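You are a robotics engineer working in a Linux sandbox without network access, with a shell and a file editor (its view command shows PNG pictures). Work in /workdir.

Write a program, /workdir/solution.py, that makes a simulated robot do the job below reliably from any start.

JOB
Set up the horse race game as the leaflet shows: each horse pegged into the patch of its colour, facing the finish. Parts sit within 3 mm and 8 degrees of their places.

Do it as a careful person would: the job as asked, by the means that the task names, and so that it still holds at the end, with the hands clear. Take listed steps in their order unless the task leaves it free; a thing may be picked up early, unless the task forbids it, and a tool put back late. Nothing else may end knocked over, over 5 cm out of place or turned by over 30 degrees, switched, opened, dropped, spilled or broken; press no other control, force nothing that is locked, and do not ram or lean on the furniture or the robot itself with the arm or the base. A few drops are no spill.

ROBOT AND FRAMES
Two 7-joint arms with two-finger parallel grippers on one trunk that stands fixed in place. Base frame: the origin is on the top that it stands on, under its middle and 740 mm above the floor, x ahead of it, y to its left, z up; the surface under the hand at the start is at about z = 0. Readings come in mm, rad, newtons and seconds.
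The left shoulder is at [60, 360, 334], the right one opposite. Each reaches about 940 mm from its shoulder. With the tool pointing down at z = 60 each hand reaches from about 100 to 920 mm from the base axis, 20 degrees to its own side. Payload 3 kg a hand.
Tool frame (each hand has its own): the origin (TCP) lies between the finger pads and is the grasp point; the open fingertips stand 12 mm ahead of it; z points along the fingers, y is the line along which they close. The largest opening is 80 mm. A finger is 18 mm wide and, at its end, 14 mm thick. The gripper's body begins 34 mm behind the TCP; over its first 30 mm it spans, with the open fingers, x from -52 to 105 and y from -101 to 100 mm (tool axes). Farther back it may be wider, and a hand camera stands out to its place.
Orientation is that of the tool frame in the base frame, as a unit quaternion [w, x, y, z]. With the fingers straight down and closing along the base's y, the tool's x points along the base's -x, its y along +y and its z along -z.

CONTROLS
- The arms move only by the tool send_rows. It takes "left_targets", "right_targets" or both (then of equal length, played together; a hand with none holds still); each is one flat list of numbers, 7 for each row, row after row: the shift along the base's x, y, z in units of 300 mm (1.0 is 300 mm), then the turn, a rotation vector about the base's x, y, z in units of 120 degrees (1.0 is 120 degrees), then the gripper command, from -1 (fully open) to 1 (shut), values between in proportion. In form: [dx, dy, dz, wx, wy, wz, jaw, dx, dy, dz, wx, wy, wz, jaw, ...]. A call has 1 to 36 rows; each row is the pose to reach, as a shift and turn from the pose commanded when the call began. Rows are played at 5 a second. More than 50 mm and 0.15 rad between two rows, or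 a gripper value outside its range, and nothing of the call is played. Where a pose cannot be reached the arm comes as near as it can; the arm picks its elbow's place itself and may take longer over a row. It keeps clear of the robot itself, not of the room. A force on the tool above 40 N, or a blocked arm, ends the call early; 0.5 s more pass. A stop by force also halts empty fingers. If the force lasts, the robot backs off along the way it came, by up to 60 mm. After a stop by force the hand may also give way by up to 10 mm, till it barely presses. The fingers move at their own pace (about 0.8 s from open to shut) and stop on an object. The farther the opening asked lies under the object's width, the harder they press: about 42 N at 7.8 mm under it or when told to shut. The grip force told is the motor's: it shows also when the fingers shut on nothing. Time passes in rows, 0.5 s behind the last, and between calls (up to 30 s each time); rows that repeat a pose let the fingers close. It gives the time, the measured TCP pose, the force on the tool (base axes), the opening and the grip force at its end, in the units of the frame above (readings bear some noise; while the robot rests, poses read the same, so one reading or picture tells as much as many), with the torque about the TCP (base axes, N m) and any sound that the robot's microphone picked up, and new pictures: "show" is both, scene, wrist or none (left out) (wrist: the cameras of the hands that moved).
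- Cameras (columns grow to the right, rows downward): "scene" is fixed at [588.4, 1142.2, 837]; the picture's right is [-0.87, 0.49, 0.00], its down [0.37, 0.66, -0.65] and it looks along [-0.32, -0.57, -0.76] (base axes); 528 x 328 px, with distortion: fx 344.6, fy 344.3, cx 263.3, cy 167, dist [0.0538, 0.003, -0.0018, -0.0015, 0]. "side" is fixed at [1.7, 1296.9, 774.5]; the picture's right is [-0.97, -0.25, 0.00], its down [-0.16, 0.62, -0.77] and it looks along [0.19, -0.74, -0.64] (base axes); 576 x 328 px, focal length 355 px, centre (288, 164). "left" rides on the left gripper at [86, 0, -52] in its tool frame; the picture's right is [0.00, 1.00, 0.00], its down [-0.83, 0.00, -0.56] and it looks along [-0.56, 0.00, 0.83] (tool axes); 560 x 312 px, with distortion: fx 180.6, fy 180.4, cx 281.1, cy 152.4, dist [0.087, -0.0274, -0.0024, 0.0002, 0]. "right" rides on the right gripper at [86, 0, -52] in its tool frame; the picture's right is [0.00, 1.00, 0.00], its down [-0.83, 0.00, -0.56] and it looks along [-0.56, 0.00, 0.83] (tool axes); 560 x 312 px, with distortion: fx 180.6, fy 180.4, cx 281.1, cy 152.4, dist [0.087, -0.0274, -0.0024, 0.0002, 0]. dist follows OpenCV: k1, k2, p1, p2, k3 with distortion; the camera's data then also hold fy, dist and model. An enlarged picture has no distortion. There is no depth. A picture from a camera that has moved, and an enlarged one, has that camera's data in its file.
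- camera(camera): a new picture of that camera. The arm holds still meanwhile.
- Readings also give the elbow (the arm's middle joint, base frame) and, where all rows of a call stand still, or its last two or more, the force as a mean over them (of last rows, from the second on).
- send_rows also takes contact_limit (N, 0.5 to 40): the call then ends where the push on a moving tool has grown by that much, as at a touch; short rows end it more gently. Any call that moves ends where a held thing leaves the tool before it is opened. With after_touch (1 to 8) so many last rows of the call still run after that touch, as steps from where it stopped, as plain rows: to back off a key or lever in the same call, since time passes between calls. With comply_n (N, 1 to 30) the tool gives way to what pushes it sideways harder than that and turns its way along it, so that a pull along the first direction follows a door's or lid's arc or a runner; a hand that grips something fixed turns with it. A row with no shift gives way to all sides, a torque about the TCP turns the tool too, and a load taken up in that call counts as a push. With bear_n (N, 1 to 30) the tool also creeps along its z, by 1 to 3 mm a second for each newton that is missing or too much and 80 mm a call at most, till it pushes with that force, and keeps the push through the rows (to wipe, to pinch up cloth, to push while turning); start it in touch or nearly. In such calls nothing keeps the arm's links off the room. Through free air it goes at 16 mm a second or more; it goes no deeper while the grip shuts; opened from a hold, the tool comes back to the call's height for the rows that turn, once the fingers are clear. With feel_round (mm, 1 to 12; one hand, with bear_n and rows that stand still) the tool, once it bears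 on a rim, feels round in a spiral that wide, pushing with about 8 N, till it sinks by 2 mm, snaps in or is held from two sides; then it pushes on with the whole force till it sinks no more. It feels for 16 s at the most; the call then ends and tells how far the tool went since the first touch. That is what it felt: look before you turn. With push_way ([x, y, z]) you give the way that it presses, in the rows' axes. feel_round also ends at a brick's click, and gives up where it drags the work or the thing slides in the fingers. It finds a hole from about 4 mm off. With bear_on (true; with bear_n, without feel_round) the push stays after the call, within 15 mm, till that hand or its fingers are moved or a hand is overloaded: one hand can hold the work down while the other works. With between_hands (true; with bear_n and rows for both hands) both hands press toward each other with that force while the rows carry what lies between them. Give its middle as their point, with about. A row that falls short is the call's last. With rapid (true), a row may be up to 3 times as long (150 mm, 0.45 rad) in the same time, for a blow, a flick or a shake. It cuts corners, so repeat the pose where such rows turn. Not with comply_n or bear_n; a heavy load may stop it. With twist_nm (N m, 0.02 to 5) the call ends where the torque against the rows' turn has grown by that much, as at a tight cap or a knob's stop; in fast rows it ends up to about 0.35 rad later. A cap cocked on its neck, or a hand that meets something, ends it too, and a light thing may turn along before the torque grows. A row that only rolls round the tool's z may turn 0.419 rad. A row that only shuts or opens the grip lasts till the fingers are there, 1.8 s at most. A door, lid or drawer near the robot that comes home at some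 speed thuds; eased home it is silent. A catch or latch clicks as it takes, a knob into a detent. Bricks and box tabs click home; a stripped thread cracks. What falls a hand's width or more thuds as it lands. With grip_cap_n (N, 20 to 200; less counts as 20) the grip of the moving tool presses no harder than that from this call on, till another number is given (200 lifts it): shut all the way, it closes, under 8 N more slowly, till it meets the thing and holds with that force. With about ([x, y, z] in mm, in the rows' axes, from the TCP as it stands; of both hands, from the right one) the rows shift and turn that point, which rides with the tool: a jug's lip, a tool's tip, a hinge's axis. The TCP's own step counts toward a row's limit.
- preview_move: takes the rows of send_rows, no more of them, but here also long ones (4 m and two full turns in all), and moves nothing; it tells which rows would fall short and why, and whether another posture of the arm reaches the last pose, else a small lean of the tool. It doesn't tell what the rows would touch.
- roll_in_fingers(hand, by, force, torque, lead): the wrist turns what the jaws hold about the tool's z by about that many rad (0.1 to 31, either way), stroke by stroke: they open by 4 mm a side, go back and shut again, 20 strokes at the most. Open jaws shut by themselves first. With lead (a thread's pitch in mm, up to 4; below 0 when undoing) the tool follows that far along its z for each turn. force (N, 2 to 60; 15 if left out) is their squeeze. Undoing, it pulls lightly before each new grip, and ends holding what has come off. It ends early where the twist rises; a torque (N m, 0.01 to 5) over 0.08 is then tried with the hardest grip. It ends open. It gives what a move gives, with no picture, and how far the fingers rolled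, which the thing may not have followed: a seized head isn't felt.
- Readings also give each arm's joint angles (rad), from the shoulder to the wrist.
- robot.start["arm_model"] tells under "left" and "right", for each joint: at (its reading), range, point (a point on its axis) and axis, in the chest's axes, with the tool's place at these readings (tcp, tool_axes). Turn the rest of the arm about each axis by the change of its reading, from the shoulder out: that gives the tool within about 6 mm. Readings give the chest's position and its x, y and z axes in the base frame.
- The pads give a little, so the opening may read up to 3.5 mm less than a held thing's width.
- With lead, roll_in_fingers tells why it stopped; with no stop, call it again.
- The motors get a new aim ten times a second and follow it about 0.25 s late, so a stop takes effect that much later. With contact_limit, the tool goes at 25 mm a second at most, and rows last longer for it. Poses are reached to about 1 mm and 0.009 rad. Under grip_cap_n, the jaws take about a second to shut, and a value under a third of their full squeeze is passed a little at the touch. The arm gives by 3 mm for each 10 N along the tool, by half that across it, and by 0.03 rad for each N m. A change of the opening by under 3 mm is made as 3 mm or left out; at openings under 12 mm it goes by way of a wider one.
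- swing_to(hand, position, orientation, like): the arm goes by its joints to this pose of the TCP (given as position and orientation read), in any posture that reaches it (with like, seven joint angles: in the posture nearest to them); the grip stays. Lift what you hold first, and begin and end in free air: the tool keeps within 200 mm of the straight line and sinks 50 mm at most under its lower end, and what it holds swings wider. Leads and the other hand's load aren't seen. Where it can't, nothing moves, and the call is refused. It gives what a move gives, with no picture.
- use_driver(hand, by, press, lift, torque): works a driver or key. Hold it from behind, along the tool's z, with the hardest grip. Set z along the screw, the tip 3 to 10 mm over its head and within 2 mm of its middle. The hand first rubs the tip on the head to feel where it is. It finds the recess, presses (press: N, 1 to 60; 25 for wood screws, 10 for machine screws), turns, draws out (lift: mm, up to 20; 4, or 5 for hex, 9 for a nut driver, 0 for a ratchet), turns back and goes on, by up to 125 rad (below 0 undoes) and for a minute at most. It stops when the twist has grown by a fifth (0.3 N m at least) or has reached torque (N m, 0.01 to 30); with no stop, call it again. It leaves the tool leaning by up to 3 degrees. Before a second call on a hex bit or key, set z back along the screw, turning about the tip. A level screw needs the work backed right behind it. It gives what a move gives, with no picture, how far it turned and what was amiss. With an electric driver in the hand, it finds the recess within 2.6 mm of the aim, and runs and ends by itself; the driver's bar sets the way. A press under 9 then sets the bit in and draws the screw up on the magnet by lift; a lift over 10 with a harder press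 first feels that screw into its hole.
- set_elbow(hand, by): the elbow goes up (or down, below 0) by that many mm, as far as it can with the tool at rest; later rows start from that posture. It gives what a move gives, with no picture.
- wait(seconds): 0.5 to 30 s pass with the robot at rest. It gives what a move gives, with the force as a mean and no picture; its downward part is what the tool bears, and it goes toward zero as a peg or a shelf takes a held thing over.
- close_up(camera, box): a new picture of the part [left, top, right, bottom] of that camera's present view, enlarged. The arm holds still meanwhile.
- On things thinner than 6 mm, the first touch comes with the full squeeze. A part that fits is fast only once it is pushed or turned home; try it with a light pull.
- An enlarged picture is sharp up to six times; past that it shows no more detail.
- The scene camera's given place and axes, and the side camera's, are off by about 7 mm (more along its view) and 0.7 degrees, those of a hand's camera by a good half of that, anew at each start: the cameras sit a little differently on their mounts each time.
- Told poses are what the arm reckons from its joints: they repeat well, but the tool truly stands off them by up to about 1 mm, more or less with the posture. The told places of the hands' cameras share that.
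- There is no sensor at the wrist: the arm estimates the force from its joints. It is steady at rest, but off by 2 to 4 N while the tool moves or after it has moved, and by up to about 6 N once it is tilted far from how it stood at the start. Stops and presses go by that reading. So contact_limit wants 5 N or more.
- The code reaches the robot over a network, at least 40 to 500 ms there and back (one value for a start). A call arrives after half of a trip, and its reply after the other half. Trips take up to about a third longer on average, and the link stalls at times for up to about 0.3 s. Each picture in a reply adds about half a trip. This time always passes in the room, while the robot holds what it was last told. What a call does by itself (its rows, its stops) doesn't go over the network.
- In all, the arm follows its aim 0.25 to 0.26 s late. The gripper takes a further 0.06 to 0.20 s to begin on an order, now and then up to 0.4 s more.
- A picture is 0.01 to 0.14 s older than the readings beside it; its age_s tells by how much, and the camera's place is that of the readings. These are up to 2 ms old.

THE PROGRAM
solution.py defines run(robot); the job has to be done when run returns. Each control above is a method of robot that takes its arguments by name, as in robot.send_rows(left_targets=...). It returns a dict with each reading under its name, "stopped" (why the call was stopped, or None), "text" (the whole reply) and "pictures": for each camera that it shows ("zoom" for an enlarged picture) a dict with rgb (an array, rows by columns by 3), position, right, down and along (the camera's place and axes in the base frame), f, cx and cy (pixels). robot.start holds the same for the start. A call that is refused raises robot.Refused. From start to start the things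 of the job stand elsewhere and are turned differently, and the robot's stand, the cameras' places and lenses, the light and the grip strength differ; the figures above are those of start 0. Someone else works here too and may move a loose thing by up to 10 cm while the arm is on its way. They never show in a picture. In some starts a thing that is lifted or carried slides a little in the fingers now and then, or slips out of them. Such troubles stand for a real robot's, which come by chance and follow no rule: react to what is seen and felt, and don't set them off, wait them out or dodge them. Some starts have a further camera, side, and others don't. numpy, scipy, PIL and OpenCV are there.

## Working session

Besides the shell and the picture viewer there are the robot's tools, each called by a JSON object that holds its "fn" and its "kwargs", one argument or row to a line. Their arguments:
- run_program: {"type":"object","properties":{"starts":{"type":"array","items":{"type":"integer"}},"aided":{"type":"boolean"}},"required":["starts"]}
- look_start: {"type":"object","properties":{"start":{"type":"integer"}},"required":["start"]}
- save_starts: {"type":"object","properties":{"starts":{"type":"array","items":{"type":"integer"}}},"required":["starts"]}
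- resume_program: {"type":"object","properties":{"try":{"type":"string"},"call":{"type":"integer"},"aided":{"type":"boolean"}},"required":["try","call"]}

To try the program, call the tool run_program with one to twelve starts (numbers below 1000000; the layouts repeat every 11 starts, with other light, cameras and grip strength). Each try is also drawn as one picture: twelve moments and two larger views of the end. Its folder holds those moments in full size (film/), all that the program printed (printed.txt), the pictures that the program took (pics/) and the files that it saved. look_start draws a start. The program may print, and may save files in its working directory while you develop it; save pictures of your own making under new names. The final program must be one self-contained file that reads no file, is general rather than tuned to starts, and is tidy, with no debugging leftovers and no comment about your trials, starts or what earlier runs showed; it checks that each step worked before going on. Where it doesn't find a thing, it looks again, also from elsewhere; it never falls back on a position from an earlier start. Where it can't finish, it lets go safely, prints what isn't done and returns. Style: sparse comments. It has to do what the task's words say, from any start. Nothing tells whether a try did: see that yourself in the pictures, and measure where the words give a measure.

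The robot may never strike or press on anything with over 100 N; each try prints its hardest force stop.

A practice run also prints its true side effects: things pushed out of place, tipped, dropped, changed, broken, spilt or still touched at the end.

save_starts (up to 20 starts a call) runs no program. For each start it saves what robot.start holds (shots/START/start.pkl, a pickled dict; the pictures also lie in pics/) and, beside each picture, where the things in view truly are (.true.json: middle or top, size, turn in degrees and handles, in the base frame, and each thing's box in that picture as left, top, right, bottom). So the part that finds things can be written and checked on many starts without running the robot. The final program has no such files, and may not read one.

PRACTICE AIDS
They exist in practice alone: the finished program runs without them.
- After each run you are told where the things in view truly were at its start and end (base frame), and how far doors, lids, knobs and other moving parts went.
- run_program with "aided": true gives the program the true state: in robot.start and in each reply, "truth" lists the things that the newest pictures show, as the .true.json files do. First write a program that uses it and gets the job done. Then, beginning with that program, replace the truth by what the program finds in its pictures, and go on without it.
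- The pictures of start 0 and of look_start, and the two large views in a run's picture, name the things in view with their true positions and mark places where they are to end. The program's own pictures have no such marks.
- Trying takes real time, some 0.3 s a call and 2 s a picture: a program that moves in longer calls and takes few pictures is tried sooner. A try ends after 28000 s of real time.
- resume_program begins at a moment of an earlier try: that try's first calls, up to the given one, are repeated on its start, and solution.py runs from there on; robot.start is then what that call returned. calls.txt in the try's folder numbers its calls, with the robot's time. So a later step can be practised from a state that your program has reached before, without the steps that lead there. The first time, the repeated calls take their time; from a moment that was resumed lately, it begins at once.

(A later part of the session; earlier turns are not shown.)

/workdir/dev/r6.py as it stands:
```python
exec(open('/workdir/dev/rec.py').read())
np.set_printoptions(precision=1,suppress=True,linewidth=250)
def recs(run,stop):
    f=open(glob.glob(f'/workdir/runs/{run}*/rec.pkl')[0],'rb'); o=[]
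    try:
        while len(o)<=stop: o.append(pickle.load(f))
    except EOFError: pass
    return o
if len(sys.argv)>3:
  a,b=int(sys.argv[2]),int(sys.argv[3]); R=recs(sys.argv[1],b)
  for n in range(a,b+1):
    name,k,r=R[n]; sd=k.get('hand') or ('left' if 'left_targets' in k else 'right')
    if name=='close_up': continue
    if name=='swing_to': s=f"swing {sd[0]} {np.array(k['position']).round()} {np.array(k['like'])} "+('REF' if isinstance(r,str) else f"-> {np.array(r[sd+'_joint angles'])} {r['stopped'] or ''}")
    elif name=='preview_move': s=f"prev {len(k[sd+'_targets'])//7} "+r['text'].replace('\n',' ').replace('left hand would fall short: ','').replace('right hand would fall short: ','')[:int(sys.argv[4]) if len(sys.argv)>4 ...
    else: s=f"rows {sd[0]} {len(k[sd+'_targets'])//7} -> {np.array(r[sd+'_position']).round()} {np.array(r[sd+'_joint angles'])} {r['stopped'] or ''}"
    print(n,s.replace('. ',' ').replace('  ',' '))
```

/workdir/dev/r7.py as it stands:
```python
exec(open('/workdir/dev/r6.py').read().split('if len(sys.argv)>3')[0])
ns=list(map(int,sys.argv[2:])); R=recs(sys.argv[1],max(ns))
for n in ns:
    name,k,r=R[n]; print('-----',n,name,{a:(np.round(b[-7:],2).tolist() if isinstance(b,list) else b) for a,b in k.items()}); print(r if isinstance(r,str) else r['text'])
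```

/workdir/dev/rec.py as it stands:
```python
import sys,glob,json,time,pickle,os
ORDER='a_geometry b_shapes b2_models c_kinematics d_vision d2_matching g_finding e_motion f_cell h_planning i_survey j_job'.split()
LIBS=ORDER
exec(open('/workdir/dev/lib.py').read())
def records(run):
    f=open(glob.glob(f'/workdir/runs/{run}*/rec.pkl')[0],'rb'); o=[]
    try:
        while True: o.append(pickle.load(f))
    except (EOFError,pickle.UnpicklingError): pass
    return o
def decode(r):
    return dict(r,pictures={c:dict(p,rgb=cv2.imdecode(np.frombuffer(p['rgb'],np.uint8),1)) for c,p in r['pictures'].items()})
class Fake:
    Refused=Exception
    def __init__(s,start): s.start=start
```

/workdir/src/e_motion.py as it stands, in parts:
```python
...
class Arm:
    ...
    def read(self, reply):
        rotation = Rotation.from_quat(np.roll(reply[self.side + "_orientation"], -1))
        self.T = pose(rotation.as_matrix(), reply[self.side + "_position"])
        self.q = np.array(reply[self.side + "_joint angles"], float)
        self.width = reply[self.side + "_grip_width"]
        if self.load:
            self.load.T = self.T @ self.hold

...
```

```bash
cd /workdir; for s in 340 332 338; do echo "##### $s"; grep -E "HALT|NO WAY|HUNT|SHOVE|shoved|found|SOUND|STOPPED|SET ASIDE|MAKE ROOM|DROP|40 N|above" runs/027_start$s/log.txt | cut -c1-190 ; done
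```

```text
##### 340
  98  178.5   78 DROP yellow horse place [337.9 105.4  96.3]
 100  181.5   78 HALT in place the yellow horse slipped out
 100  181.5   78 HUNT yellow horse
 110  187.5   95  found yellow horse [297.3  72.4  29.4] tilt 91 0 | true [-0.3 -1.4 -1.4] yaw -26.0 tilt 93
 204  360.4  114 DROP black horse pick [301.6 408.7  84.5]
 206  363.2  114 HALT in pick the black horse slipped out
 206  363.2  114 HUNT black horse
 216  373.3  119  found black horse [409.9 488.    6.3] tilt 93 0 | true [ 0.1  1.  -0.3] yaw 180.0 tilt 93
 348  596.2  148   REFUSED swing_to right [  74.9 -165.6  137.9] it found no way there; nothing moved
 352  602.1  148   REFUSED swing_to right [  74.9 -165.6   92.9] it found no way there; nothing moved
 421  733.6  160 HUNT cup
 429  741.1  187  found cup [ 339.6 -162.4   32.7] tilt 87 0 | true [-0.6 -0.6  1.3] yaw -15.0 tilt 87
 479  869.4  210 HALT in pick the post slipped out
 479  869.4  210 HUNT post
 487  875.9  214  found post [ 391.8 -335.4   28. ] tilt 92 0 | true [-0.8 -1.6 -0. ] yaw -33.0 tilt 92
 525  971.7  245 DROP post place [ 195.5 -141.1  119.2]
 527  974.4  245 HALT in place the post slipped out
 527  974.4  245 HUNT post
 537  980.7  247  found post [ 196.3 -141.    59.3] tilt 0 0 | true [-1.3 -2.   0.7] yaw 6.0 tilt 0
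 546 1002.4  249 HALT in pick the beam was missed
 546 1002.4  249 HUNT beam
 554 1007.5  251  found beam [ 273.7 -407.9   13. ] tilt 0 0 | true [-0.7 -0.1  0. ] yaw -94.0 tilt 0
 566 1030.2  255   REFUSED swing_to right [ 448.8 -265.8  146.3] it found no way there; nothing moved
 579 1071.8  259 DROP beam place [ 317.2 -143.5  169.1]
 581 1074.6  259 HALT in place the beam slipped out
 581 1074.6  259 HUNT beam
 591 1082.6  261  found beam [ 316.8 -143.2  109.3] tilt 0 0 | true [ 0.2 -0.8  0.7] yaw 90.0 tilt 0
##### 332
 108  217.7   98 DROP blue horse place [367.1 181.3 130.2]
 110  219.9   98 HALT in place the blue horse slipped out
 110  219.9   98 HUNT blue horse
 118  227.7  112  found blue horse [395.8 129.   28.3] tilt 93 1 | true [ 1.2  1.  -0.3] yaw -85.0 tilt 93
 128  263.1  118   REFUSED swing_to left [397.3 154.1 335.5] it found no way there; nothing moved
 144  292.2  119   REFUSED swing_to right [389.2 247.  104.1] it found no way there; nothing moved
 206  385.3  128    SWING STOPPED t: 385.3
 206  385.3  128 HALT in pick the left arm was stopped
 210  392.1  128 HUNT orange horse
 220  401.4  134  found orange horse [467.9 402.7  24.7] tilt 0 1 | true [1.1 1.3 0.3] yaw -43.0 tilt 0
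 228  420.2  135 DROP orange horse pick [467.6 403.5  84.6]
 230  422.6  135 HALT in pick the orange horse slipped out
 230  422.6  135 HUNT orange horse
 240  431.1  138  found orange horse [467.5 401.5  24.7] tilt 0 0 | true [1.5 1.5 0.3] yaw -43.0 tilt 0
 249  444.9  139   REFUSED swing_to left [280.5 311.  104.1] it found no way there; nothing moved
 252  447.4  139   REFUSED swing_to left [280.5 311.  104.1] it found no way there; nothing moved
 256  453.4  139   REFUSED swing_to left [280.5 311.  104.1] it found no way there; nothing moved
 259  455.2  140   REFUSED swing_to left [280.5 311.  104.1] it found no way there; nothing moved
 260  455.2  140 HALT in place the left arm has no way there
 261  455.2  143   REFUSED swing_to left [343.5 380.9 123.6] it found no way there; nothing moved
 291  512.6  148   REFUSED swing_to left [315.8 237.1 105.2] it found no way there; nothing moved
 312  552.9  156 DROP fence pick [ 360.  -104.5   90.3]
 314  555.3  156 HALT in pick the fence slipped out
 314  555.3  156 HUNT fence
 324  560.9  174  found fence [ 359.4 -104.5   30. ] tilt 0 0 | true [ 1.6  1.5 -0. ] yaw -94.0 tilt 0
 407  711.7  197 DROP fence place [456.3 154.3  50. ]
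 427  749.8  200 HALT in pick the fence was missed
 427  749.8  200 HUNT fence
 435  755.2  202  found fence [455.7 154.6  31.6] tilt 0 0 | true [1.3 1.4 0.4] yaw -90.0 tilt 0
 442  793.9  224   REFUSED swing_to right [ 133.  -104.2  103.2] it found no way there; nothing moved
 451  810.2  228 DROP fence place [127.   74.2 261.6]
 452  811.3  228    SOUND heard: thud
 453  812.4  228 HALT in place the fence slipped out
 453  812.4  228 HUNT fence
 462  821.4  256  found fence [179.4  72.1  20. ] tilt 92 0 | true [-0.4  0.9 -0. ] yaw -172.0 tilt 92
 472  865.3  273   REFUSED swing_to right [213.  256.8 115.1] it found no way there; nothing moved
 572 1055.1  308 DROP post place [455.9  64.   78.2]
##### 338
  89  158.5   86   REFUSED swing_to right [ 149.2 -233.2   97.2] it found no way there; nothing moved
  98  168.6   86 DROP yellow horse place [ 138.1 -238.2  129.4]
  99  169.6   86    SOUND heard: thud
 100  170.8   86 HALT in place the yellow horse slipped out
 100  170.8   86 HUNT yellow horse
 110  182.1   89  found yellow horse [ 122.9 -207.2    6.3] tilt 93 0 | true [ 0.1  1.2 -0.3] yaw 28.0 tilt 93
 150  270.9  117 HALT in place the yellow horse did not go in
 241  431.0  141 DROP orange horse place [565.8 -16.6 277.7]
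 242  432.0  141    SOUND heard: thud
 243  433.2  141 HALT in place the orange horse slipped out
 243  433.2  141 HUNT orange horse
 295  470.0  151  found orange horse [282.4 -46.8   6.3] tilt 93 0 | true [ 0.6  1.8 -0.3] yaw 179.0 tilt 93
 341  556.0  167   REFUSED swing_to right [ 470.6 -734.1  418.8] it found no way there; nothing moved
 344  563.3  168   REFUSED swing_to right [ 450.2 -646.1  168.6] it found no way there; nothing moved
 347  569.4  168 DROP purple horse place [ 379.1 -543.8  116.9]
 349  572.1  168 HALT in place the purple horse slipped out
 349  572.1  168 HUNT purple horse
 359  578.5  185  found purple horse [ 347.7 -493.5   28.3] tilt 93 0 | true [ 0.3  0.5 -0.3] yaw 180.0 tilt 93
 388  647.7  195   REFUSED swing_to left [ 325.5 -442.6  108.5] it found no way there; nothing moved
 420  708.2  211    rows r 7 [ 461.5 -436.8   60.3] F [ 0.3 -0.8 -0.7] w 7.0  the force on the tool passed its limit at 40 N (t
 435  739.3  219 DROP fence place [ 462.1 -539.4   92.4]
 437  741.6  219 HALT in place the fence slipped out
 437  741.6  219 HUNT fence
 445  746.5  220  found fence [ 462.4 -539.6   32.1] tilt 0 0 | true [ 0.6 -0.4 -0.1] yaw 88.0 tilt 0
 497  851.4  246 DROP cup place [ 354.6 -670.9   96.8]
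 499  854.3  246 HALT in place the cup slipped out
 499  854.3  246 HUNT cup
 509  862.9  248  found cup [ 355.  -670.5   37.1] tilt 0 0 | true [-1.  -0.5 -0.1] yaw -136.0 tilt 0
```

View /workdir/runs/027_start340/film.png

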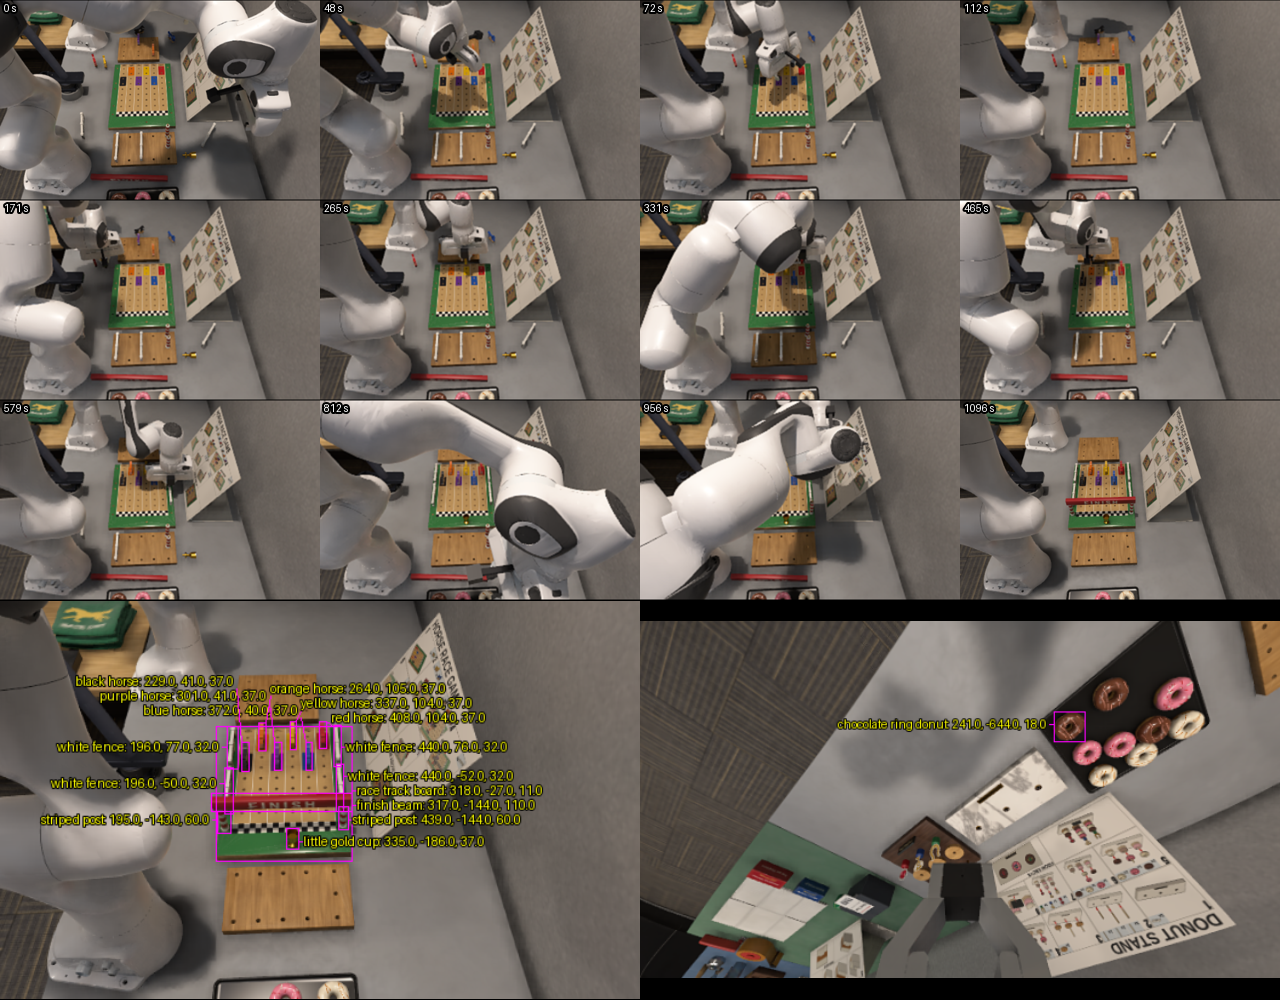

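```bash
cd /workdir && awk '$1>=537 && $1<=582' runs/027_start340/log.txt | cut -c1-220 | grep -v "tour"; python dev/r6.py 027_start340 538 575 | cut -c1-200; cat > dev/r9.py <<'E'
exec(open('/workdir/dev/r6.py').read().split('if len(sys.argv)>3')[0])
R=recs(sys.argv[1],2000); last=None
for n,e in enumerate(R[1:],1):
    r=e[2]
    if isinstance(r,dict) and r.get('truth'):
        d=sorted((t['name'][:6],*np.round(t['centre']).astype(int).tolist()) for t in r['truth'] if sys.argv[2] in t['name'])
        if d and d!=last: print(n,d)
        last=d or last
E
python dev/r9.py 027_start340 donut | cut -c1-260 | tail -20
```

```text
 537  980.7  247     seat post True True 0.65 0.47 | true [-1.3 -2.   0.7] yaw 6.0 tilt 0
 537  980.7  247 stock; missing [] True
 537  980.7  247  found post [ 196.3 -141.    59.3] tilt 0 0 | true [-1.3 -2.   0.7] yaw 6.0 tilt 0
 537  980.7  247 ===  beam [116.   0.  75.]
 537  980.7  248  plan beam [ 273.5 -405.2   13. ] 3.0 [r c0.6 tilt30 roll0 at[-79.   0.  21.] w16+14] [r c0.5 tilt30 roll0 at[-79.   0.  21.] w16+7]
 537  980.7  248   pick
 544  997.2  249     fit inspect beam 0.72 [-2.1 -2.4 -1.  -0.   0.1  0.2] yaw -4.1 tilt 0.1 | true [ 1.6 -0.4  1. ] yaw -94.0 tilt 0
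 545 1001.0  249    rows r 4 [ 349.4 -413.7   24.1] F [-1.   1.2  3.8] w 30.4  the force on the tool changed by as much as was a
 546 1002.4  249 HALT in pick the beam was missed
 546 1002.4  249 HUNT beam
 554 1007.5  250     seat beam False False 0.00 0.00 0.00 0.00 | true [ -45.3 -266.1  -96.3] yaw -94.0 tilt 0
 554 1007.5  251    search beam [(1.09, 274, -408, 13), (0.78, 273, -404, 8), (0.46, 275, -415, 13), (0.44, 272, -410, 8)]
 554 1007.5  251 stock; missing [] True
 554 1007.5  251  found beam [ 273.7 -407.9   13. ] tilt 0 0 | true [-0.7 -0.1  0. ] yaw -94.0 tilt 0
 554 1007.5  252  plan beam [ 273.7 -407.9   13. ] 5.3 [r c4.0 tilt15 roll-0 at[54.  0. 18.] w16+14] [r c0.4 tilt15 roll0 at[54.  0. 18.] w16+7]
 554 1007.5  252   pick
 560 1019.0  252     fit inspect beam 0.79 [ 1.8 -0.3 -0.3 -0.  -0.1  0.2] yaw -3.9 tilt 0.1 | true [-2.5  0.2  0.3] yaw -94.0 tilt 0
 562 1023.9  252    closed True 15.9 16
 564 1025.2  254     gauge 0.13 0.18 0.18 0.18 0.18 0.17 0.18 0.18 n53 0.32  [0. 0. 0.] [ 0. -0.  0.] tilt 0.7 | true [ 0.8  2.8 -0.8] yaw -90.0 tilt 17
 564 1025.2  254  plan beam [ 277.2 -408.8   73.8] 0.4 [r c0.4 tilt15 roll0 at[54.  0. 18.] w17+7]
 564 1025.2  254   place
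 566 1030.2  255   REFUSED swing_to right [ 448.8 -265.8  146.3] it found no way there; nothing moved
 571 1039.5  257     gauge 0.21 0.22 0.23 0.22 0.30 0.24 0.19 0.22 n53 0.39  [0. 0. 0.] [ 0. -0.  0.] tilt 0.2 | true [ 0.5 -0.3 -2.9] yaw -90.0 tilt 15
 571 1039.5  257     fit aim board 0.66 [-1.6 -1.3  0.1  0.   0.   0.2] yaw -90.3 tilt 0.0 | true [0.5 0.2 0.5] yaw -90.0 tilt 0
 573 1044.1  259     gauge 0.21 0.30 0.28 0.29 0.32 0.31 0.22 0.30 n53 0.58 SLID [ 1.3  0.3 20.8] [ 0.1 -3.4  0.1] tilt 3.1 | true [1.9 0.6 3.1] yaw -90.0 tilt 2
 573 1044.1  259     fit aim board 0.70 [-0.   0.  -0.3  0.1  0.  -0.1] yaw -90.4 tilt 0.1 | true [0.5 0.2 1. ] yaw -90.0 tilt 0
 574 1047.5  259    rows r 7 [ 263.6 -143.   138.6] F [-0.4  1.5  4.2] w 15.2  the force on the tool changed by as much as was a
 575 1064.8  259    INSERT False 7.6 [-0.8 -2.8  6.9]
 576 1066.0  259  plan beam [ 313.7 -146.4  165.5] 0.3 [r c0.3 tilt12 roll0 at[52. -0. 36.] w16+7]
 576 1066.0  259   place
 579 1071.8  259 DROP beam place [ 317.2 -143.5  169.1]
 581 1074.6  259 HALT in place the beam slipped out
 581 1074.6  259 HUNT beam
538 swing l [424 441 365.] [-0.3 -0.6 -0  2.6 0.1 1.1 -1.1] -> [-0.2 -0.6 -0  2.6 0.1 1.1 -1.1] 
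539 swing l [ 60 775 401.] [-1.6 -0.5 0  2.4 0  1.2 -0.8] -> [-1.5 -0.4 -0.1 2.3 -0  1.2 -0.8] 
540 rows r 1 -> [ 61 -775 401.] [-1.5 -0.5 -0.1 2.4 -0  1.2 -0.8] 
541 swing r [ 469 -432 401.] [-0.2 -0.5 0  2.4 0  1.2 -3.2] -> [-0.1 -0.4 -0  2.3 -0  1.2 -3.2] 
542 swing r [ 353 -411  81.] [ 0.1 0.1 -0.2 2.7 -0  0.9 -3.2] -> [ 0.1 0.1 -0.2 2.7 -0  0.9 -3.2] 
543 prev 3 every row is in reach
545 rows r 4 -> [ 349 -414  24.] [ 0.1 0.3 -0.2 2.7 0  0.7 -3.2] stopped in row 4 (right hand): the force on the tool changed by as much as was asked; the commanded pose now lies on the row's line, as
546 rows r 3 -> [ 350 -414  84.] [ 0.1 0.1 -0.2 2.7 -0  0.9 -3.2] 
547 swing r [ 460 -405 325.] [-0.2 -0.3 0.1 2.4 -0  1.3 -3.3] -> [-0.2 -0.3 0.1 2.4 -0  1.3 -3.3] 
552 swing r [ 330 -605 325.] [-0.6 -0.4 -0.2 2.5 -0.1 1.3 -3 ] -> [-0.5 -0.4 -0.2 2.5 -0.1 1.3 -3 ] 
555 rows r 1 -> [ 330 -605 325.] [-0.5 -0.4 -0.2 2.5 -0.1 1.3 -3 ] 
556 swing r [ 460 -470 401.] [-0.3 -0.5 0  2.4 0  1.2 -3 ] -> [-0.2 -0.5 -0  2.3 -0  1.2 -3 ] 
557 swing r [ 554 -459 237.] [-0.4 -0.1 0.2 2.5 1.4 0.4 -1.4] -> [-0.4 -0.1 0.2 2.5 1.4 0.4 -1.4] 
558 swing r [ 220 -404  78.] [-0.6 0.3 0.5 2.7 2.8 -0.4 0.3] -> [-0.6 0.3 0.5 2.7 2.8 -0.4 0.3] 
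559 prev 3 every row is in reach
561 rows r 4 -> [ 222 -405  18.] [-0.4 0.5 0.4 2.7 2.6 -0.3 0.6] 
562 rows r 1 -> [ 222 -405  19.] [-0.4 0.5 0.4 2.7 2.6 -0.3 0.6] 
563 rows r 3 -> [ 223 -406  79.] [-0.7 0.3 0.6 2.7 2.7 -0.5 0.3] 
565 swing r [ 312 -483  91.] [-0.6 0.2 0.6 2.7 2.2 -0.4 0.1] -> [-0.6 0.2 0.5 2.7 2.3 -0.4 0.1] 
566 swing r [ 449 -266 146.] [-0.1 -0.1 0.5 2.8 1.3 0.2 -1.3] REF
567 prev 26 every row is in reach
568 rows r 26 -> [ 448 -266 146.] [-0.3 -0.1 0.7 2.8 1.4 0.2 -1.3] 
569 swing r [ 264 -141 175.] [ 0.4 -0.4 0.4 2.9 0.4 0.9 -2.7] -> [ 0.4 -0.4 0.4 2.9 0.4 0.9 -2.7] 
570 prev 3 every row is in reach
572 rows r 3 -> [ 264 -142 138.] [ 0.4 -0.3 0.4 2.9 0.4 0.7 -2.7] 
574 rows r 7 -> [ 264 -143 139.] [ 0.4 -0.3 0.4 2.9 0.4 0.7 -2.7] stopped in row 5 (right hand): the force on the tool changed by as much as was asked; the commanded pose now lies on the row's line, a
575 rows r 2 -> [ 264 -145 138.] [ 0.4 -0.3 0.4 2.9 0.4 0.7 -2.7] 
3 [('vanill', 399, -486, 18)]
4 [('donut ', 564, -860, 133)]
13 [('vanill', 399, -565, 18)]
24 [('vanill', 399, -486, 18)]
173 [('donut ', 564, -860, 133)]
174 [('vanill', 399, -486, 18)]
347 [('chocol', 241, -486, 18)]
362 [('vanill', 399, -486, 18)]
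542 [('strawb', 320, -486, 18)]
547 [('vanill', 399, -486, 18)]
552 [('strawb', 320, -644, 18)]
554 [('chocol', 241, -565, 18)]
556 [('vanill', 399, -486, 18)]
558 [('chocol', 241, -486, 18)]
565 [('strawb', 320, -486, 18)]
597 [('chocol', 365, -532, 18)]
```

```bash
cd /workdir && python dev/r6.py 027_start332 198 210 | cut -c1-330;  python dev/r7.py 027_start332 206 | grep -E "^left_(pos|force)|^right_pos|topped|ound"; awk '$1>=195 && $1<=210' runs/027_start332/log.txt | cut -c1-200 | grep -v "^ *[a-z]"; echo; python dev/r6.py 027_start338 412 424 | cut -c1-330; awk '$1>=410 && $1<=424' runs/027_start338/log.txt | cut -c1-200
```

```text
198 rows l 3 -> [244 238 64.] [-0.7 0.3 0.8 2.8 -2.6 -0.1 -2.1] 
200 rows l 7 -> [244 238 45.] [-0.7 0.4 0.7 2.8 -2.6 -0 -2.1] stopped in row 7 (left hand): the force on the tool changed by as much as was asked; the commanded pose now lies on the row's line, as far along as the tool got
202 rows l 1 -> [245 238 45.] [-0.7 0.4 0.7 2.8 -2.6 -0 -2.1] 
203 rows l 3 -> [245 238 105.] [-1.1 0.1 1.2 2.9 -2.4 -0.3 -2.2] 
205 rows l 1 -> [245 238 105.] [-1.1 0.1 1.2 2.9 -2.4 -0.3 -2.2] 
206 swing l [468 402 92.] [-0.8 0.2 0.7 2.7 0.7 0.1 1.6] -> [-1.1 0.1 1.1 2.9 -1.9 -0.2 -1.7] stopped (left hand): the arm was blocked (arm near the robot's body); the commanded pose is now the measured one
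207 rows l 1 -> [315 209 113.] [-1.1 0.1 1.1 2.9 -1.9 -0.2 -1.7] 
208 swing l [468 402 92.] [-0.8 0.2 0.7 2.7 0.7 0.1 1.6] -> [-0.8 0.2 0.7 2.7 0.7 0.1 1.6] 
209 prev 3 every row is in reach
left_position: [314.9, 209.2, 113.4]
left_force: [-0.1, 1.5, 1.2]
right_position: [60.0, -774.5, 401.3]
stopped (left hand): the arm was blocked (arm near the robot's body); the commanded pose is now the measured one
 197  371.6  126     gauge 0.58 0.61 0.60 0.60 0.61 0.61 0.60 0.61 n8 0.61  [-0.3 -0.2 -0.2] [0.2 0.3 0.1] tilt 0.1 | true [-0.2  0.2  1.2] yaw -90.0 tilt 0
 197  371.6  126     fit aim board 0.68 [ 1.1 -0.3 -0.4 -0.1 -0.1 -0. ] yaw -90.2 tilt 0.1 | true [0.8 1.5 0.8] yaw -90.0 tilt 0
 199  374.9  126     gauge 0.57 0.58 0.57 0.49 0.54 0.58 0.57 0.58 n8 0.58  [-0.4 -0.1 -0.3] [0.1 0.3 0.1] tilt 0.1 | true [0.4 0.1 1.1] yaw -90.0 tilt 0
 199  374.9  126     fit aim board 0.73 [-0.1  0.3 -0.2 -0.  -0.   0. ] yaw -90.2 tilt 0.0 | true [0.9 1.1 0.6] yaw -90.0 tilt 0
 200  377.7  126    rows l 7 [244.5 237.7  45.2] F [ 0.6 -0.4  2.2] w 9.9  the force on the tool changed by as much as was a
 201  377.7  127     gauge 0.61 0.46 0.47 0.53 0.57 0.56 0.56 n7 0.61  [-0.2 -0.1 -0.4] [0.1 0.2 0.1] tilt 0.3 | true [ 0.4 -0.1  0.8] yaw -90.0 tilt 0
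 201  377.7  127    INSERT True 0.2 [-0.2 -0.1  0.1]
 204  380.7  127     seat black horse True True 0.61 0.41 0.55 0.40 | true [0.7 0.9 0.8] yaw -90.0 tilt 0
 204  380.7  127 ===  orange horse [-132.  -54.    0.]
 204  380.7  128  plan orange horse [468.2 402.2  24.7] 2.9 [l c0.5 tilt15 roll0 at[-0. -0. 22.] w10+14] [l c2.3 tilt15 roll0 at[-0. -0. 22.] w10+7]
 204  380.7  128   pick
 206  385.3  128    SWING STOPPED t: 385.3
 206  385.3  128 HALT in pick the left arm was stopped
 206  385.3  128  plan orange horse [468.2 402.2  24.7] 2.9 [l c0.5 tilt15 roll0 at[-0. -0. 22.] w10+14] [l c2.3 tilt15 roll0 at[-0. -0. 22.] w10+7]
 206  385.3  128   pick
 210  392.1  128     fit inspect horse 0.51 [ 0.2  0.5  0.3  0.1 -0.1  1.7] yaw -42.6 tilt 0.1 | true [0.6 1.4 0.1] yaw -43.0 tilt 0
 210  392.1  128 HUNT orange horse

412 swing r [ 118 -620 209.] [ 0.8 1 -2  2.8 0.8 1.4 -0.6] -> [ 0.8 1 -2  2.8 0.8 1.4 -0.6] 
413 swing r [ 191 -469 138.] [ 0.1 0.2 -1.1 2.8 0.5 1.5 0.1] -> [ 0.1 0.2 -1.1 2.8 0.5 1.5 0.1] 
414 swing r [ 244 -511 324.] [-0.6 -0.7 -0.2 2.7 0.1 1.6 0.8] -> [-0.6 -0.7 -0.2 2.7 0.1 1.6 0.8] 
415 swing r [ 462 -438 111.] [-1  0.1 0.7 2.7 0.7 0.4 0.7] -> [-0.9 0.1 0.7 2.7 0.7 0.4 0.7] 
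416 prev 3 every row is in reach
418 rows r 3 -> [ 461 -437  70.] [-0.9 0.3 0.7 2.7 0.6 0.2 0.7] 
420 rows r 7 -> [ 462 -437  60.] [-0.9 0.3 0.7 2.7 0.7 0.2 0.7] stopped in row 5 (right hand): the force on the tool passed its limit at 40 N (the readings are from after the stop); the commanded pose is now the measured one
421 rows r 2 -> [ 461 -437  53.] [-0.8 0.3 0.6 2.7 0.6 0.1 0.7] stopped in row 2 (right hand): it sank and bears again, or is held from two sides; the commanded pose is now the measured one
423 rows r 1 -> [ 461 -437  54.] [-0.8 0.3 0.6 2.7 0.6 0.1 0.7] 
424 rows r 3 -> [ 461 -437 114.] [-0.9 0.1 0.7 2.7 0.7 0.4 0.7] 
 411  686.0  205     gauge 0.51 0.51 0.52 0.51 0.53 0.51 0.48 0.51 n53 0.53  [-0.   0.   0.2] [0.1 0.1 0.1] tilt 0.2 | true [-0.2 -0.3  0.2] yaw -84.0 tilt 0
 411  686.0  206  plan fence [ 115.2 -594.7   79.8] 3.4 [r c3.4 tilt17 roll8 at[25. -0. 30.] w8+7]
 411  686.0  206   place
 417  702.5  210     gauge 0.66 0.65 0.65 0.63 0.65 0.65 0.65 0.65 n8 0.66  [-0.3 -0.   0.1] [ 0.3  0.3 -0.1] tilt 7.8 | true [-0.5 -0.4  0.7] yaw -92.0 tilt 8
 417  702.5  210     fit aim board 0.70 [ 0.   1.   0.1  0.  -0.   0.1] yaw -91.7 tilt 0.0 | true [-0.3  0.4 -0.2] yaw -92.0 tilt 0
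 419  705.9  210     gauge 0.69 0.70 0.70 0.69 0.69 0.70 0.70 0.70 n8 0.70  [-0.2 -0.  -0.1] [ 0.5  0.4 -0.2] tilt 7.7 | true [-0.6  0.7  0.8] yaw -92.0 tilt 8
 419  705.9  211     fit aim board 0.75 [-0.1  0.5 -0.2  0.   0.  -0. ] yaw -91.7 tilt 0.0 | true [-0.2 -0.1  0. ] yaw -92.0 tilt 0
 420  708.2  211    rows r 7 [ 461.5 -436.8   60.3] F [ 0.3 -0.8 -0.7] w 7.0  the force on the tool passed its limit at 40 N (t
 421  712.8  211    rows r 2 [ 461.4 -437.3   53.4] F [ 1.5 -0.7  0.5] w 7.0  it sank and bears again, or is held from two side
 422  712.8  211     gauge 0.65 0.28 0.34 0.53 0.69 0.59 0.51 n7 0.69  [-0.  -0.1 -0.2] [ 0.5  0.6 -0. ] tilt 7.5 | true [-0.9  0.8  1. ] yaw -92.0 tilt 7
 422  712.8  211    INSERT True 3.0 [ 0.  -0.3  2.5]
```

```bash
cd /workdir && for s in 330 331 337; do echo "##### $s"; grep -E "HALT|HUNT|SHOVE|shoved|found|SOUND|STOPPED|SET ASIDE|MAKE ROOM|DROP|40 N" runs/027_start$s/log.txt | grep -v REFUSED| cut -c1-150 | awk -v s=$s '(s==330&&$1>560)||(s==331&&$1>400&&$1<520)||(s==337&&$1>800&&$1<1000)' | head -60; done
```

```text
##### 330
 587 1163.0  381 HUNT post
 603 1192.8  422  found post [470.2 299.3  17.5] tilt 109 0 | true [-1.2 -0.3  0.5] yaw 4.0 tilt 108
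 603 1192.8  452 MAKE ROOM post [470.2 299.3  17.5]
 603 1192.8  473 SHOVE post [470.2 299.3  17.5] left tilt 15 [457.3 308.9  38.9] [ 22.3 -20.1   0. ]
 614 1245.8  474   shoved to [481.5 289.2  17.5] | true [-4.5  4.8  0.5] yaw -6.0 tilt 109
 614 1245.8  474 HUNT post
 626 1257.7  498  found post [476.5 295.1  16.4] tilt 110 1 | true [ 0.5 -1.1  1.6] yaw -6.0 tilt 109
 674 1381.4  534 DROP beam place [316.6 352.4 168.9]
 676 1383.9  534 HALT in place the beam slipped out
 676 1383.9  534 HUNT beam
 686 1390.3  562  found beam [299.5 410.4  47.2] tilt 35 2 | true [ 16.5 -58.4  68.8] yaw -92.0 tilt 3
 695 1431.0  563 HALT in pick the right arm has no way there
 702 1455.2  567    SWING STOPPED t: 1455.2
 702 1455.2  567 HALT in pick the left arm was stopped
 710 1463.9  567 HALT in pick the left arm has no way there
 724 1493.2  571 HALT in pick the right arm has no way there
 732 1519.6  576    SWING STOPPED t: 1519.6
 732 1519.6  576 HALT in pick the left arm was stopped
 740 1528.1  577 HALT in pick the left arm has no way there
 749 1555.3  586 HUNT beam
 854 1738.3  693  found beam [323.3 475.5  76.1] tilt 98 2 | true [-1.3  4.5  7.9] yaw -44.0 tilt 13
 858 1777.2  701 HUNT beam
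 961 1936.6  822  found beam [320.7 481.3  81.5] tilt 13 0 | true [ 1.3 -1.3  2.5] yaw -44.0 tilt 13
 979 1995.6  825 HUNT beam
 987 2001.7  828  found beam [313.7 360.5  29. ] tilt 90 0 | true [ 0.3 -0.5  1. ] yaw 92.0 tilt 90
1035 2110.6  848 HUNT beam
1043 2116.9  852  found beam [319.8 354.2  34. ] tilt 0 0 | true [-1.8 -0.2  1. ] yaw -93.0 tilt 180
1050 2135.7  854 HUNT beam
1065 2156.5  878  found beam [318.3 355.3  32.7] tilt 175 1 | true [-0.3 -1.3  2.3] yaw -93.0 tilt 180
1102 2254.8  892 HUNT beam
1110 2260.8  908  found beam [315.4 364.   32.5] tilt 138 1 | true [2.6 0.  4.5] yaw 90.0 tilt 50
1110 2260.8  918 MAKE ROOM beam [315.4 364.   32.5]
1110 2260.8  958 SHOVE beam [315.4 364.   32.5] right tilt 45 [305.3 467.6  39.8] [  2.8 -29.9   0. ]
1122 2316.4  960   shoved to [317.1 334.6  32.5] | true [ 0.9 17.4 -2.5] yaw 96.0 tilt 90
1122 2316.4  960 HUNT beam
1130 2323.8  980  found beam [318.5 352.6  29.1] tilt 101 3 | true [-0.5 -0.6  0.9] yaw 96.0 tilt 90
1167 2414.2  996 HUNT beam
1175 2420.5  999  found beam [316.8 354.1  34. ] tilt 0 0 | true [ 0.2 -1.1  1. ] yaw -92.0 tilt 0
1204 2483.2 1015 HUNT beam
1214 2491.7 1018  found beam [315.4 354.2  34. ] tilt 0 0 | true [-0.4 -1.2  1. ] yaw -92.0 tilt 0
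1240 2537.2 1024 HUNT beam
1250 2545.8 1027  found beam [317.5 354.1  34. ] tilt 0 0 | true [-0.5 -0.1  1. ] yaw -92.0 tilt 0
1276 2590.4 1033 HUNT beam
1286 2598.8 1036  found beam [315.7 353.5  34. ] tilt 0 1 | true [ 0.3 -0.5  1. ] yaw -92.0 tilt 0
1312 2645.8 1042 HUNT beam
1322 2654.7 1045  found beam [315.6 353.8  34. ] tilt 0 1 | true [ 0.4 -0.8  1. ] yaw -92.0 tilt 0
1348 2699.8 1051 HUNT beam
1358 2708.6 1055  found beam [315.4 353.4  34. ] tilt 0 1 | true [-0.4 -0.4  1. ] yaw -92.0 tilt 0
1380 2751.2 1059 HUNT beam
1390 2760.1 1063  found beam [315.9 354.3  34. ] tilt 0 0 | true [ 0.1 -0.3  1. ] yaw -92.0 tilt 0
1399 2781.3 1067 SET ASIDE
1416 2810.2 1075 HUNT post
1426 2826.1 1160  found post [235.8 394.4  29. ] tilt 92 0 | true [ 0.2 -0.4  1. ] yaw 105.0 tilt 92
1426 2826.1 1160 HUNT beam
1434 2863.1 1177  found beam [504.7  99.9  28. ] tilt 12 0 | true [-0.7  0.1  1. ] yaw 120.0 tilt 12
1448 2919.3 1195 DROP post hand_over [382.4 391.2 322.3]
1449 2920.5 1195    SOUND heard: thud
1450 2921.8 1195 HALT in hand_over the post slipped out
1450 2921.8 1195 HUNT post
1460 2928.9 1197  found post [437.2 321.5  29. ] tilt 92 0 | true [ 0.8 -0.5  1. ] yaw 62.0 tilt 92
##### 331
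 409  702.2  228 DROP fence pick [121.8 -16.   80.1]
 411  704.8  228 HALT in pick the fence slipped out
 411  704.8  228 HUNT fence
 421  715.6  236  found fence [140.9 -23.8   5. ] tilt 90 0 | true [-1.9 -2.2  0. ] yaw 63.0 tilt 90
 461  807.4  270 MAKE ROOM fence [159.1 379.6   5. ]
 461  807.4  314 HALT in make_room there is no way to bring the fence to its place
 461  807.4  314 HUNT fence
 471  846.8  319  found fence [157.9 379.8   5. ] tilt 90 0 | true [-0.9 -2.8 -0. ] yaw 100.0 tilt 90
 471  846.8  331 MAKE ROOM fence [157.9 379.8   5. ]
 471  846.8  377 HALT in make_room there is no way to bring the fence to its place
 471  846.8  377 HUNT fence
 479  880.8  381  found fence [158.  379.3   5. ] tilt 90 0 | true [-1.  -2.3 -0. ] yaw 100.0 tilt 90
 479  880.8  393 MAKE ROOM fence [158.  379.3   5. ]
 479  880.8  441 HALT in make_room there is no way to bring the fence to its place
 479  880.8  441 HUNT fence
 487  915.3  447  found fence [157.9 379.5   5. ] tilt 90 0 | true [-0.9 -2.5 -0. ] yaw 100.0 tilt 90
 496  934.7  450 DROP cup pick [546.8  20.9  83.4]
 498  937.0  450 HALT in pick the cup slipped out
 498  937.0  450 HUNT cup
 507  944.6  461  found cup [548.9  23.3  25. ] tilt 0 0 | true [-1.9 -1.3 -0. ] yaw 60.0 tilt 1
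##### 337
 857 1564.5  737 HUNT fence
 869 1573.1  812  found fence [241.4 116.5  30. ] tilt 0 0 | true [-1.4  0.5  0. ] yaw -96.0 tilt 0
 906 1660.4  832 DROP cup place [353.2 222.6  96.1]
 908 1662.8  832 HALT in place the cup slipped out
 908 1662.8  832 HUNT cup
 918 1667.6  834  found cup [353.1 222.6  36. ] tilt 0 0 | true [-0.1 -0.6  1. ] yaw 47.0 tilt 0
 927 1689.1  842 DROP post place [457.6 264.6 119.5]
 929 1691.4  842 HALT in place the post slipped out
 929 1691.4  842 HUNT post
 939 1696.9  869  found post [480.2 225.3   8. ] tilt 92 0 | true [-0.2  0.7 -0. ] yaw 174.0 tilt 92
 946 1739.0  897 HALT in pick the post slipped out
 946 1739.0  897 HUNT post
 960 1750.6  927  found post [428.7  98.   58. ] tilt 0 0 | true [ 0.3 -0.   0. ] yaw -87.0 tilt 0
 978 1802.9  986 MAKE ROOM post [480.2 225.3   8. ]
 978 1802.9 1026 SHOVE post [480.2 225.3   8. ] left tilt 0 [480.1 154.5  15. ] [ 0.  28.3  0. ]
 992 1855.1 1028   shoved to [479.7 253.4   8. ] | true [ 1.3 -7.4 -0. ] yaw 175.0 tilt 92
 992 1855.1 1028 HUNT post
```

```bash
cd /workdir && awk '$1>=345 && $1<=412' runs/027_start331/log.txt | cut -c1-200 | grep -v "tour\|fit aim\|REFUSED" | tail -32; echo; awk '$1>=939 && $1<=1020' runs/027_start337/log.txt | cut -c1-200 | grep -v "tour\|fit aim\|REFUSED\|gauge" | head -40; echo;  awk '$1>=676 && $1<=702' runs/027_start330/log.txt | cut -c1-220 | grep -v "REFUSED" | head -14
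```

```text
 362  606.6  189   place
 366  610.9  190     gauge 0.69 0.74 0.74 0.67 0.65 0.74 0.74 0.74 n8 0.74  [-0.4 -0.2  0.7] [ 0.  -0.2  0.2] tilt 8.2 | true [ 1.2  0.5 -0.9] yaw -90.0 tilt 9
 368  614.1  190     gauge 0.67 0.69 0.56 0.61 0.55 0.69 0.69 0.69 n8 0.69  [-0.4 -0.   0.6] [-0.  -0.1  0. ] tilt 7.8 | true [ 0.5  0.7 -1.1] yaw -91.0 tilt 8
 369  616.2  190    rows l 7 [478.6 227.3  64.9] F [-0.1  0.1  1.5] w 7.2  the force on the tool changed by as much as was a
 370  621.6  190    rows l 2 [477.2 227.4  54.5] F [ 1.8 -1.4  2.6] w 7.2  it sank and bears again, or is held from two side
 371  621.6  191     gauge 0.75 0.37 0.48 0.65 0.68 0.57 0.53 n7 0.75  [-0.1 -0.3  0.5] [0.3 0.2 0.2] tilt 7.9 | true [1.1 0.6 0.2] yaw -90.0 tilt 8
 371  621.6  191    INSERT True 4.0 [-0.6 -0.   3.8]
 374  624.3  191     seat fence True True 0.72 0.60 0.61 0.52 | true [-0.6  0.6  0.7] yaw -90.0 tilt 0
 374  624.3  191 ===  fence [-104. -122.    0.]
 374  624.3  192  plan fence [217.7  -2.1  30. ] 5.9 [l c1.1 tilt45 roll0 at[51.  0. 22.] w10+14] [l c3.0 tilt45 roll0 at[51.  0. 22.] w10+7]
 374  624.3  192   pick
 379  630.9  193     fit inspect fence 0.63 [-0.6 -0.6 -0.  -0.   0.   0.7] yaw 87.4 tilt 0.0 | true [-1.1 -1.4  0. ] yaw -92.0 tilt 0
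 381  635.5  193    closed True 10.0 10
 383  636.7  195     gauge 0.49 0.63 0.64 0.63 0.49 0.63 0.64 0.49 n53 0.64 SLID [-1.1 -0.3  0.9] [ 0.  -0.8  0.2] tilt 0.5 | true [0.1 0.6 0.8] yaw -92.0 tilt 0
 383  636.7  195  plan fence [215.9  -3.6  89.2] 2.9 [l c2.9 tilt46 roll0 at[51.  0. 23.] w11+7]
 383  636.7  195   place
 385  645.2  196 DROP fence place [240.2 382.   91.7]
 387  647.4  196 HALT in place the fence slipped out
 387  647.4  196 HUNT fence
 398  656.7  198     seat fence False False 0.11 0.15 0.12 0.10 | true [-83.1  -4.3 -26.3] yaw 100.0 tilt 90
 398  656.7  199     seat fence False False 0.16 0.14 0.11 0.13 | true [-82.6 123.7 -26.3] yaw 100.0 tilt 90
 398  656.7  207    search fence [(0.92, 159, 380, 5), (0.92, 159, 380, 5), (0.51, 174, 381, 5), (0.5, 174, 382, 20), (0.26, 251, 265, 41)]
 398  656.7  207 stock; missing [] True
 398  656.7  207  found fence [159.1 379.6   5. ] tilt 90 0 | true [-2.1 -2.6 -0. ] yaw 100.0 tilt 90
 398  656.7  216  plan fence [159.1 379.6   5. ] NO WAY
 398  656.7  227  plan fence [124.  -13.7  20. ] 8.0 [l c3.3 tilt45 roll0 at[48.  0. 19.] w10+14] [l c3.2 tilt45 roll0 at[48.  0. 19.] w10+7]
 398  656.7  227   pick
 405  696.5  228     fit inspect fence 0.57 [-0.5 -1.5 -0.1 -0.  -0.   0.3] yaw 60.4 tilt 0.0 | true [-0.5 -0.8  0.1] yaw 61.0 tilt 0
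 407  701.0  228    closed True 10.0 10
 409  702.2  228 DROP fence pick [121.8 -16.   80.1]
 411  704.8  228 HALT in pick the fence slipped out
 411  704.8  228 HUNT fence

 939 1696.9  843     seat post False False 0.09 0.16 | true [ 22.8 -38.4 -51. ] yaw 174.0 tilt 92
 939 1696.9  843     seat post False False 0.00 0.00 | true [ 216.8 -166.9   -1. ] yaw -96.0 tilt 0
 939 1696.9  845    search post [(0.89, 480, 225, 8), (0.89, 480, 225, 8), (0.47, 475, 215, 29), (0.45, 480, 238, 8), (0.32, 476, 244, 29)]
 939 1696.9  869    tumbled post [(0.8, 480, 225, 8, 91), (0.8, 480, 225, 8, 91), (0.8, 480, 225, 8, 91), (0.8, 480, 225, 8, 91)]
 939 1696.9  869 stock; missing [] True
 939 1696.9  869  found post [480.2 225.3   8. ] tilt 92 0 | true [-0.2  0.7 -0. ] yaw 174.0 tilt 92
 939 1696.9  889  plan post [480.2 225.3   8. ] NO WAY
 939 1696.9  897  plan post [429.7  98.2  58. ] 0.2 [r c0.1 tilt0 roll0 at[-0.  0. 57.] w14+14] [r c0.1 tilt0 roll0 at[-0.  0. 57.] w14+7]
 939 1696.9  897   pick
 943 1733.0  897     fit inspect post 0.62 [-0.4 -0.7 -0.5 -0.   0.1  0. ] yaw -0.0 tilt 0.1 | true [0.7 0.5 0.5] yaw -96.0 tilt 0
 943 1733.0  897     fit inspect post 0.12 [-1.6  5.7  0.   0.  -0.  -0. ] yaw -0.0 tilt 0.0 | true [ -3.  -53.6  -0. ] yaw -96.0 tilt 0
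 945 1737.6  897    closed True 14.1 14
 946 1739.0  897    rows r 3 [428.3  97.5 136.4] F [-0.5  0.4 -0.4] w 0.0  the held thing left the tool; the commanded pose 
 946 1739.0  897 HALT in pick the post slipped out
 946 1739.0  897 HUNT post
 960 1750.6  899     seat post False False 0.11 0.13 | true [ 22.8 -38.4 -51. ] yaw 174.0 tilt 92
 960 1750.6  899     seat post False False 0.11 0.20 | true [ 215.8 -166.9   -1. ] yaw -87.0 tilt 0
 960 1750.6  903    search post [(0.82, 429, 98, 58), (0.58, 427, 106, 68), (0.55, 431, 90, 68), (0.35, 371, 179, 29), (0.34, 365, 180, 29)]
 960 1750.6  927    tumbled post [(0.73, 429, 98, 57, 0), (0.73, 429, 98, 57, 0), (0.73, 429, 98, 57, 0), (0.73, 429, 98, 57, 0)]
 960 1750.6  927 stock; missing [] True
 960 1750.6  927  found post [428.7  98.   58. ] tilt 0 0 | true [ 0.3 -0.   0. ] yaw -87.0 tilt 0
 960 1750.6  948  plan post [480.2 225.3   8. ] NO WAY
 960 1750.6  956  plan post [428.7  98.   58. ] 0.2 [r c0.1 tilt0 roll0 at[-0.  0. 57.] w14+14] [r c0.1 tilt0 roll0 at[-0.  0. 57.] w14+7]
 960 1750.6  956   pick
 964 1785.0  956     fit inspect post 0.60 [-0.1  0.1 -0.5 -0.   0.1  0. ] yaw -0.0 tilt 0.1 | true [ 0.3 -0.1  0.5] yaw -87.0 tilt 0
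 966 1789.6  956    closed True 13.9 14
 968 1790.8  956  plan post [427.   98.1 117. ] 0.1 [r c0.1 tilt0 roll-0 at[-1.  0. 58.] w15+7]
 968 1790.8  956   place
 974 1800.3  957    rows r 7 [456.6 265.   78.1] F [-0.1  0.   2.7] w 13.9  the force on the tool changed by as much as was a
 975 1800.3  957    INSERT True -0.1 [-0.2  0.9 -0.2]
 978 1802.9  957     seat post True True 0.61 0.46 | true [-0.5 -0.   1. ] yaw -177.0 tilt 0
 978 1802.9  957 ===  post [ 116. -122.    0.]
 978 1802.9  986  plan post [480.2 225.3   8. ] NO WAY
 978 1802.9  986 MAKE ROOM post [480.2 225.3   8. ]
 978 1802.9 1026 SHOVE post [480.2 225.3   8. ] left tilt 0 [480.1 154.5  15. ] [ 0.  28.3  0. ]
 988 1848.1 1028     fit inspect post 0.67 [-0.4  1.5 -0.6 -0.1  0.   0. ] yaw -2.7 tilt 91.5 | true [ 0.2 -0.8  0.6] yaw 174.0 tilt 92
 992 1855.1 1028   shoved to [479.7 253.4   8. ] | true [ 1.3 -7.4 -0. ] yaw 175.0 tilt 92
 992 1855.1 1028 HUNT post
1006 1867.7 1030     seat post False False 0.00 0.00 | true [243.5  -0.1   1. ] yaw -177.0 tilt 0
1006 1867.7 1034    search post [(0.83, 480, 247, 8), (0.6, 479, 237, 8), (0.5, 480, 260, 8), (0.49, 508, 228, 8), (0.48, 508, 228, 8)]

 676 1383.9  534 HALT in place the beam slipped out
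 676 1383.9  534 HUNT beam
 681 1385.9  534 tour [array([528. , 184.1, 354.8])]
 686 1390.3  534 tour [array([260.4,  91.2, 376.5])]
 686 1390.3  535     seat beam False False 0.50 0.45 0.43 0.51 | true [-0.3 -1.   6.8] yaw -92.0 tilt 3
 686 1390.3  539    search beam [(0.47, 288, 409, 34), (0.47, 312, 409, 34), (0.46, 310, 415, 34), (0.44, 275, 421, 34), (0.41, 293, 418, 34)]
 686 1390.3  562    tumbled beam [(0.63, 300, 410, 47, 35), (0.62, 300, 410, 47, 35), (0.61, 299, 410, 47, 35), (0.61, 300, 410, 47, 35)]
 686 1390.3  562 stock; missing [] True
 686 1390.3  562  found beam [299.5 410.4  47.2] tilt 35 2 | true [ 16.5 -58.4  68.8] yaw -92.0 tilt 3
 686 1390.3  563  plan beam [299.5 410.4  47.2] 6.2 [r c4.9 tilt35 roll-35 at[-75.   0.  18.] w16+14] [r c0.2 tilt0 roll0 at[-75.   0.  18.] w16+7]
 686 1390.3  563   pick
 695 1431.0  563 HALT in pick the right arm has no way there
 695 1431.0  564  plan beam [299.5 410.4  47.2] 6.5 [l c5.4 tilt37 roll-35 at[-76.   0.  18.] w16+14] [l c0.1 tilt15 roll0 at[-76.   0.  18.] w16+7]
 695 1431.0  564   pick
```

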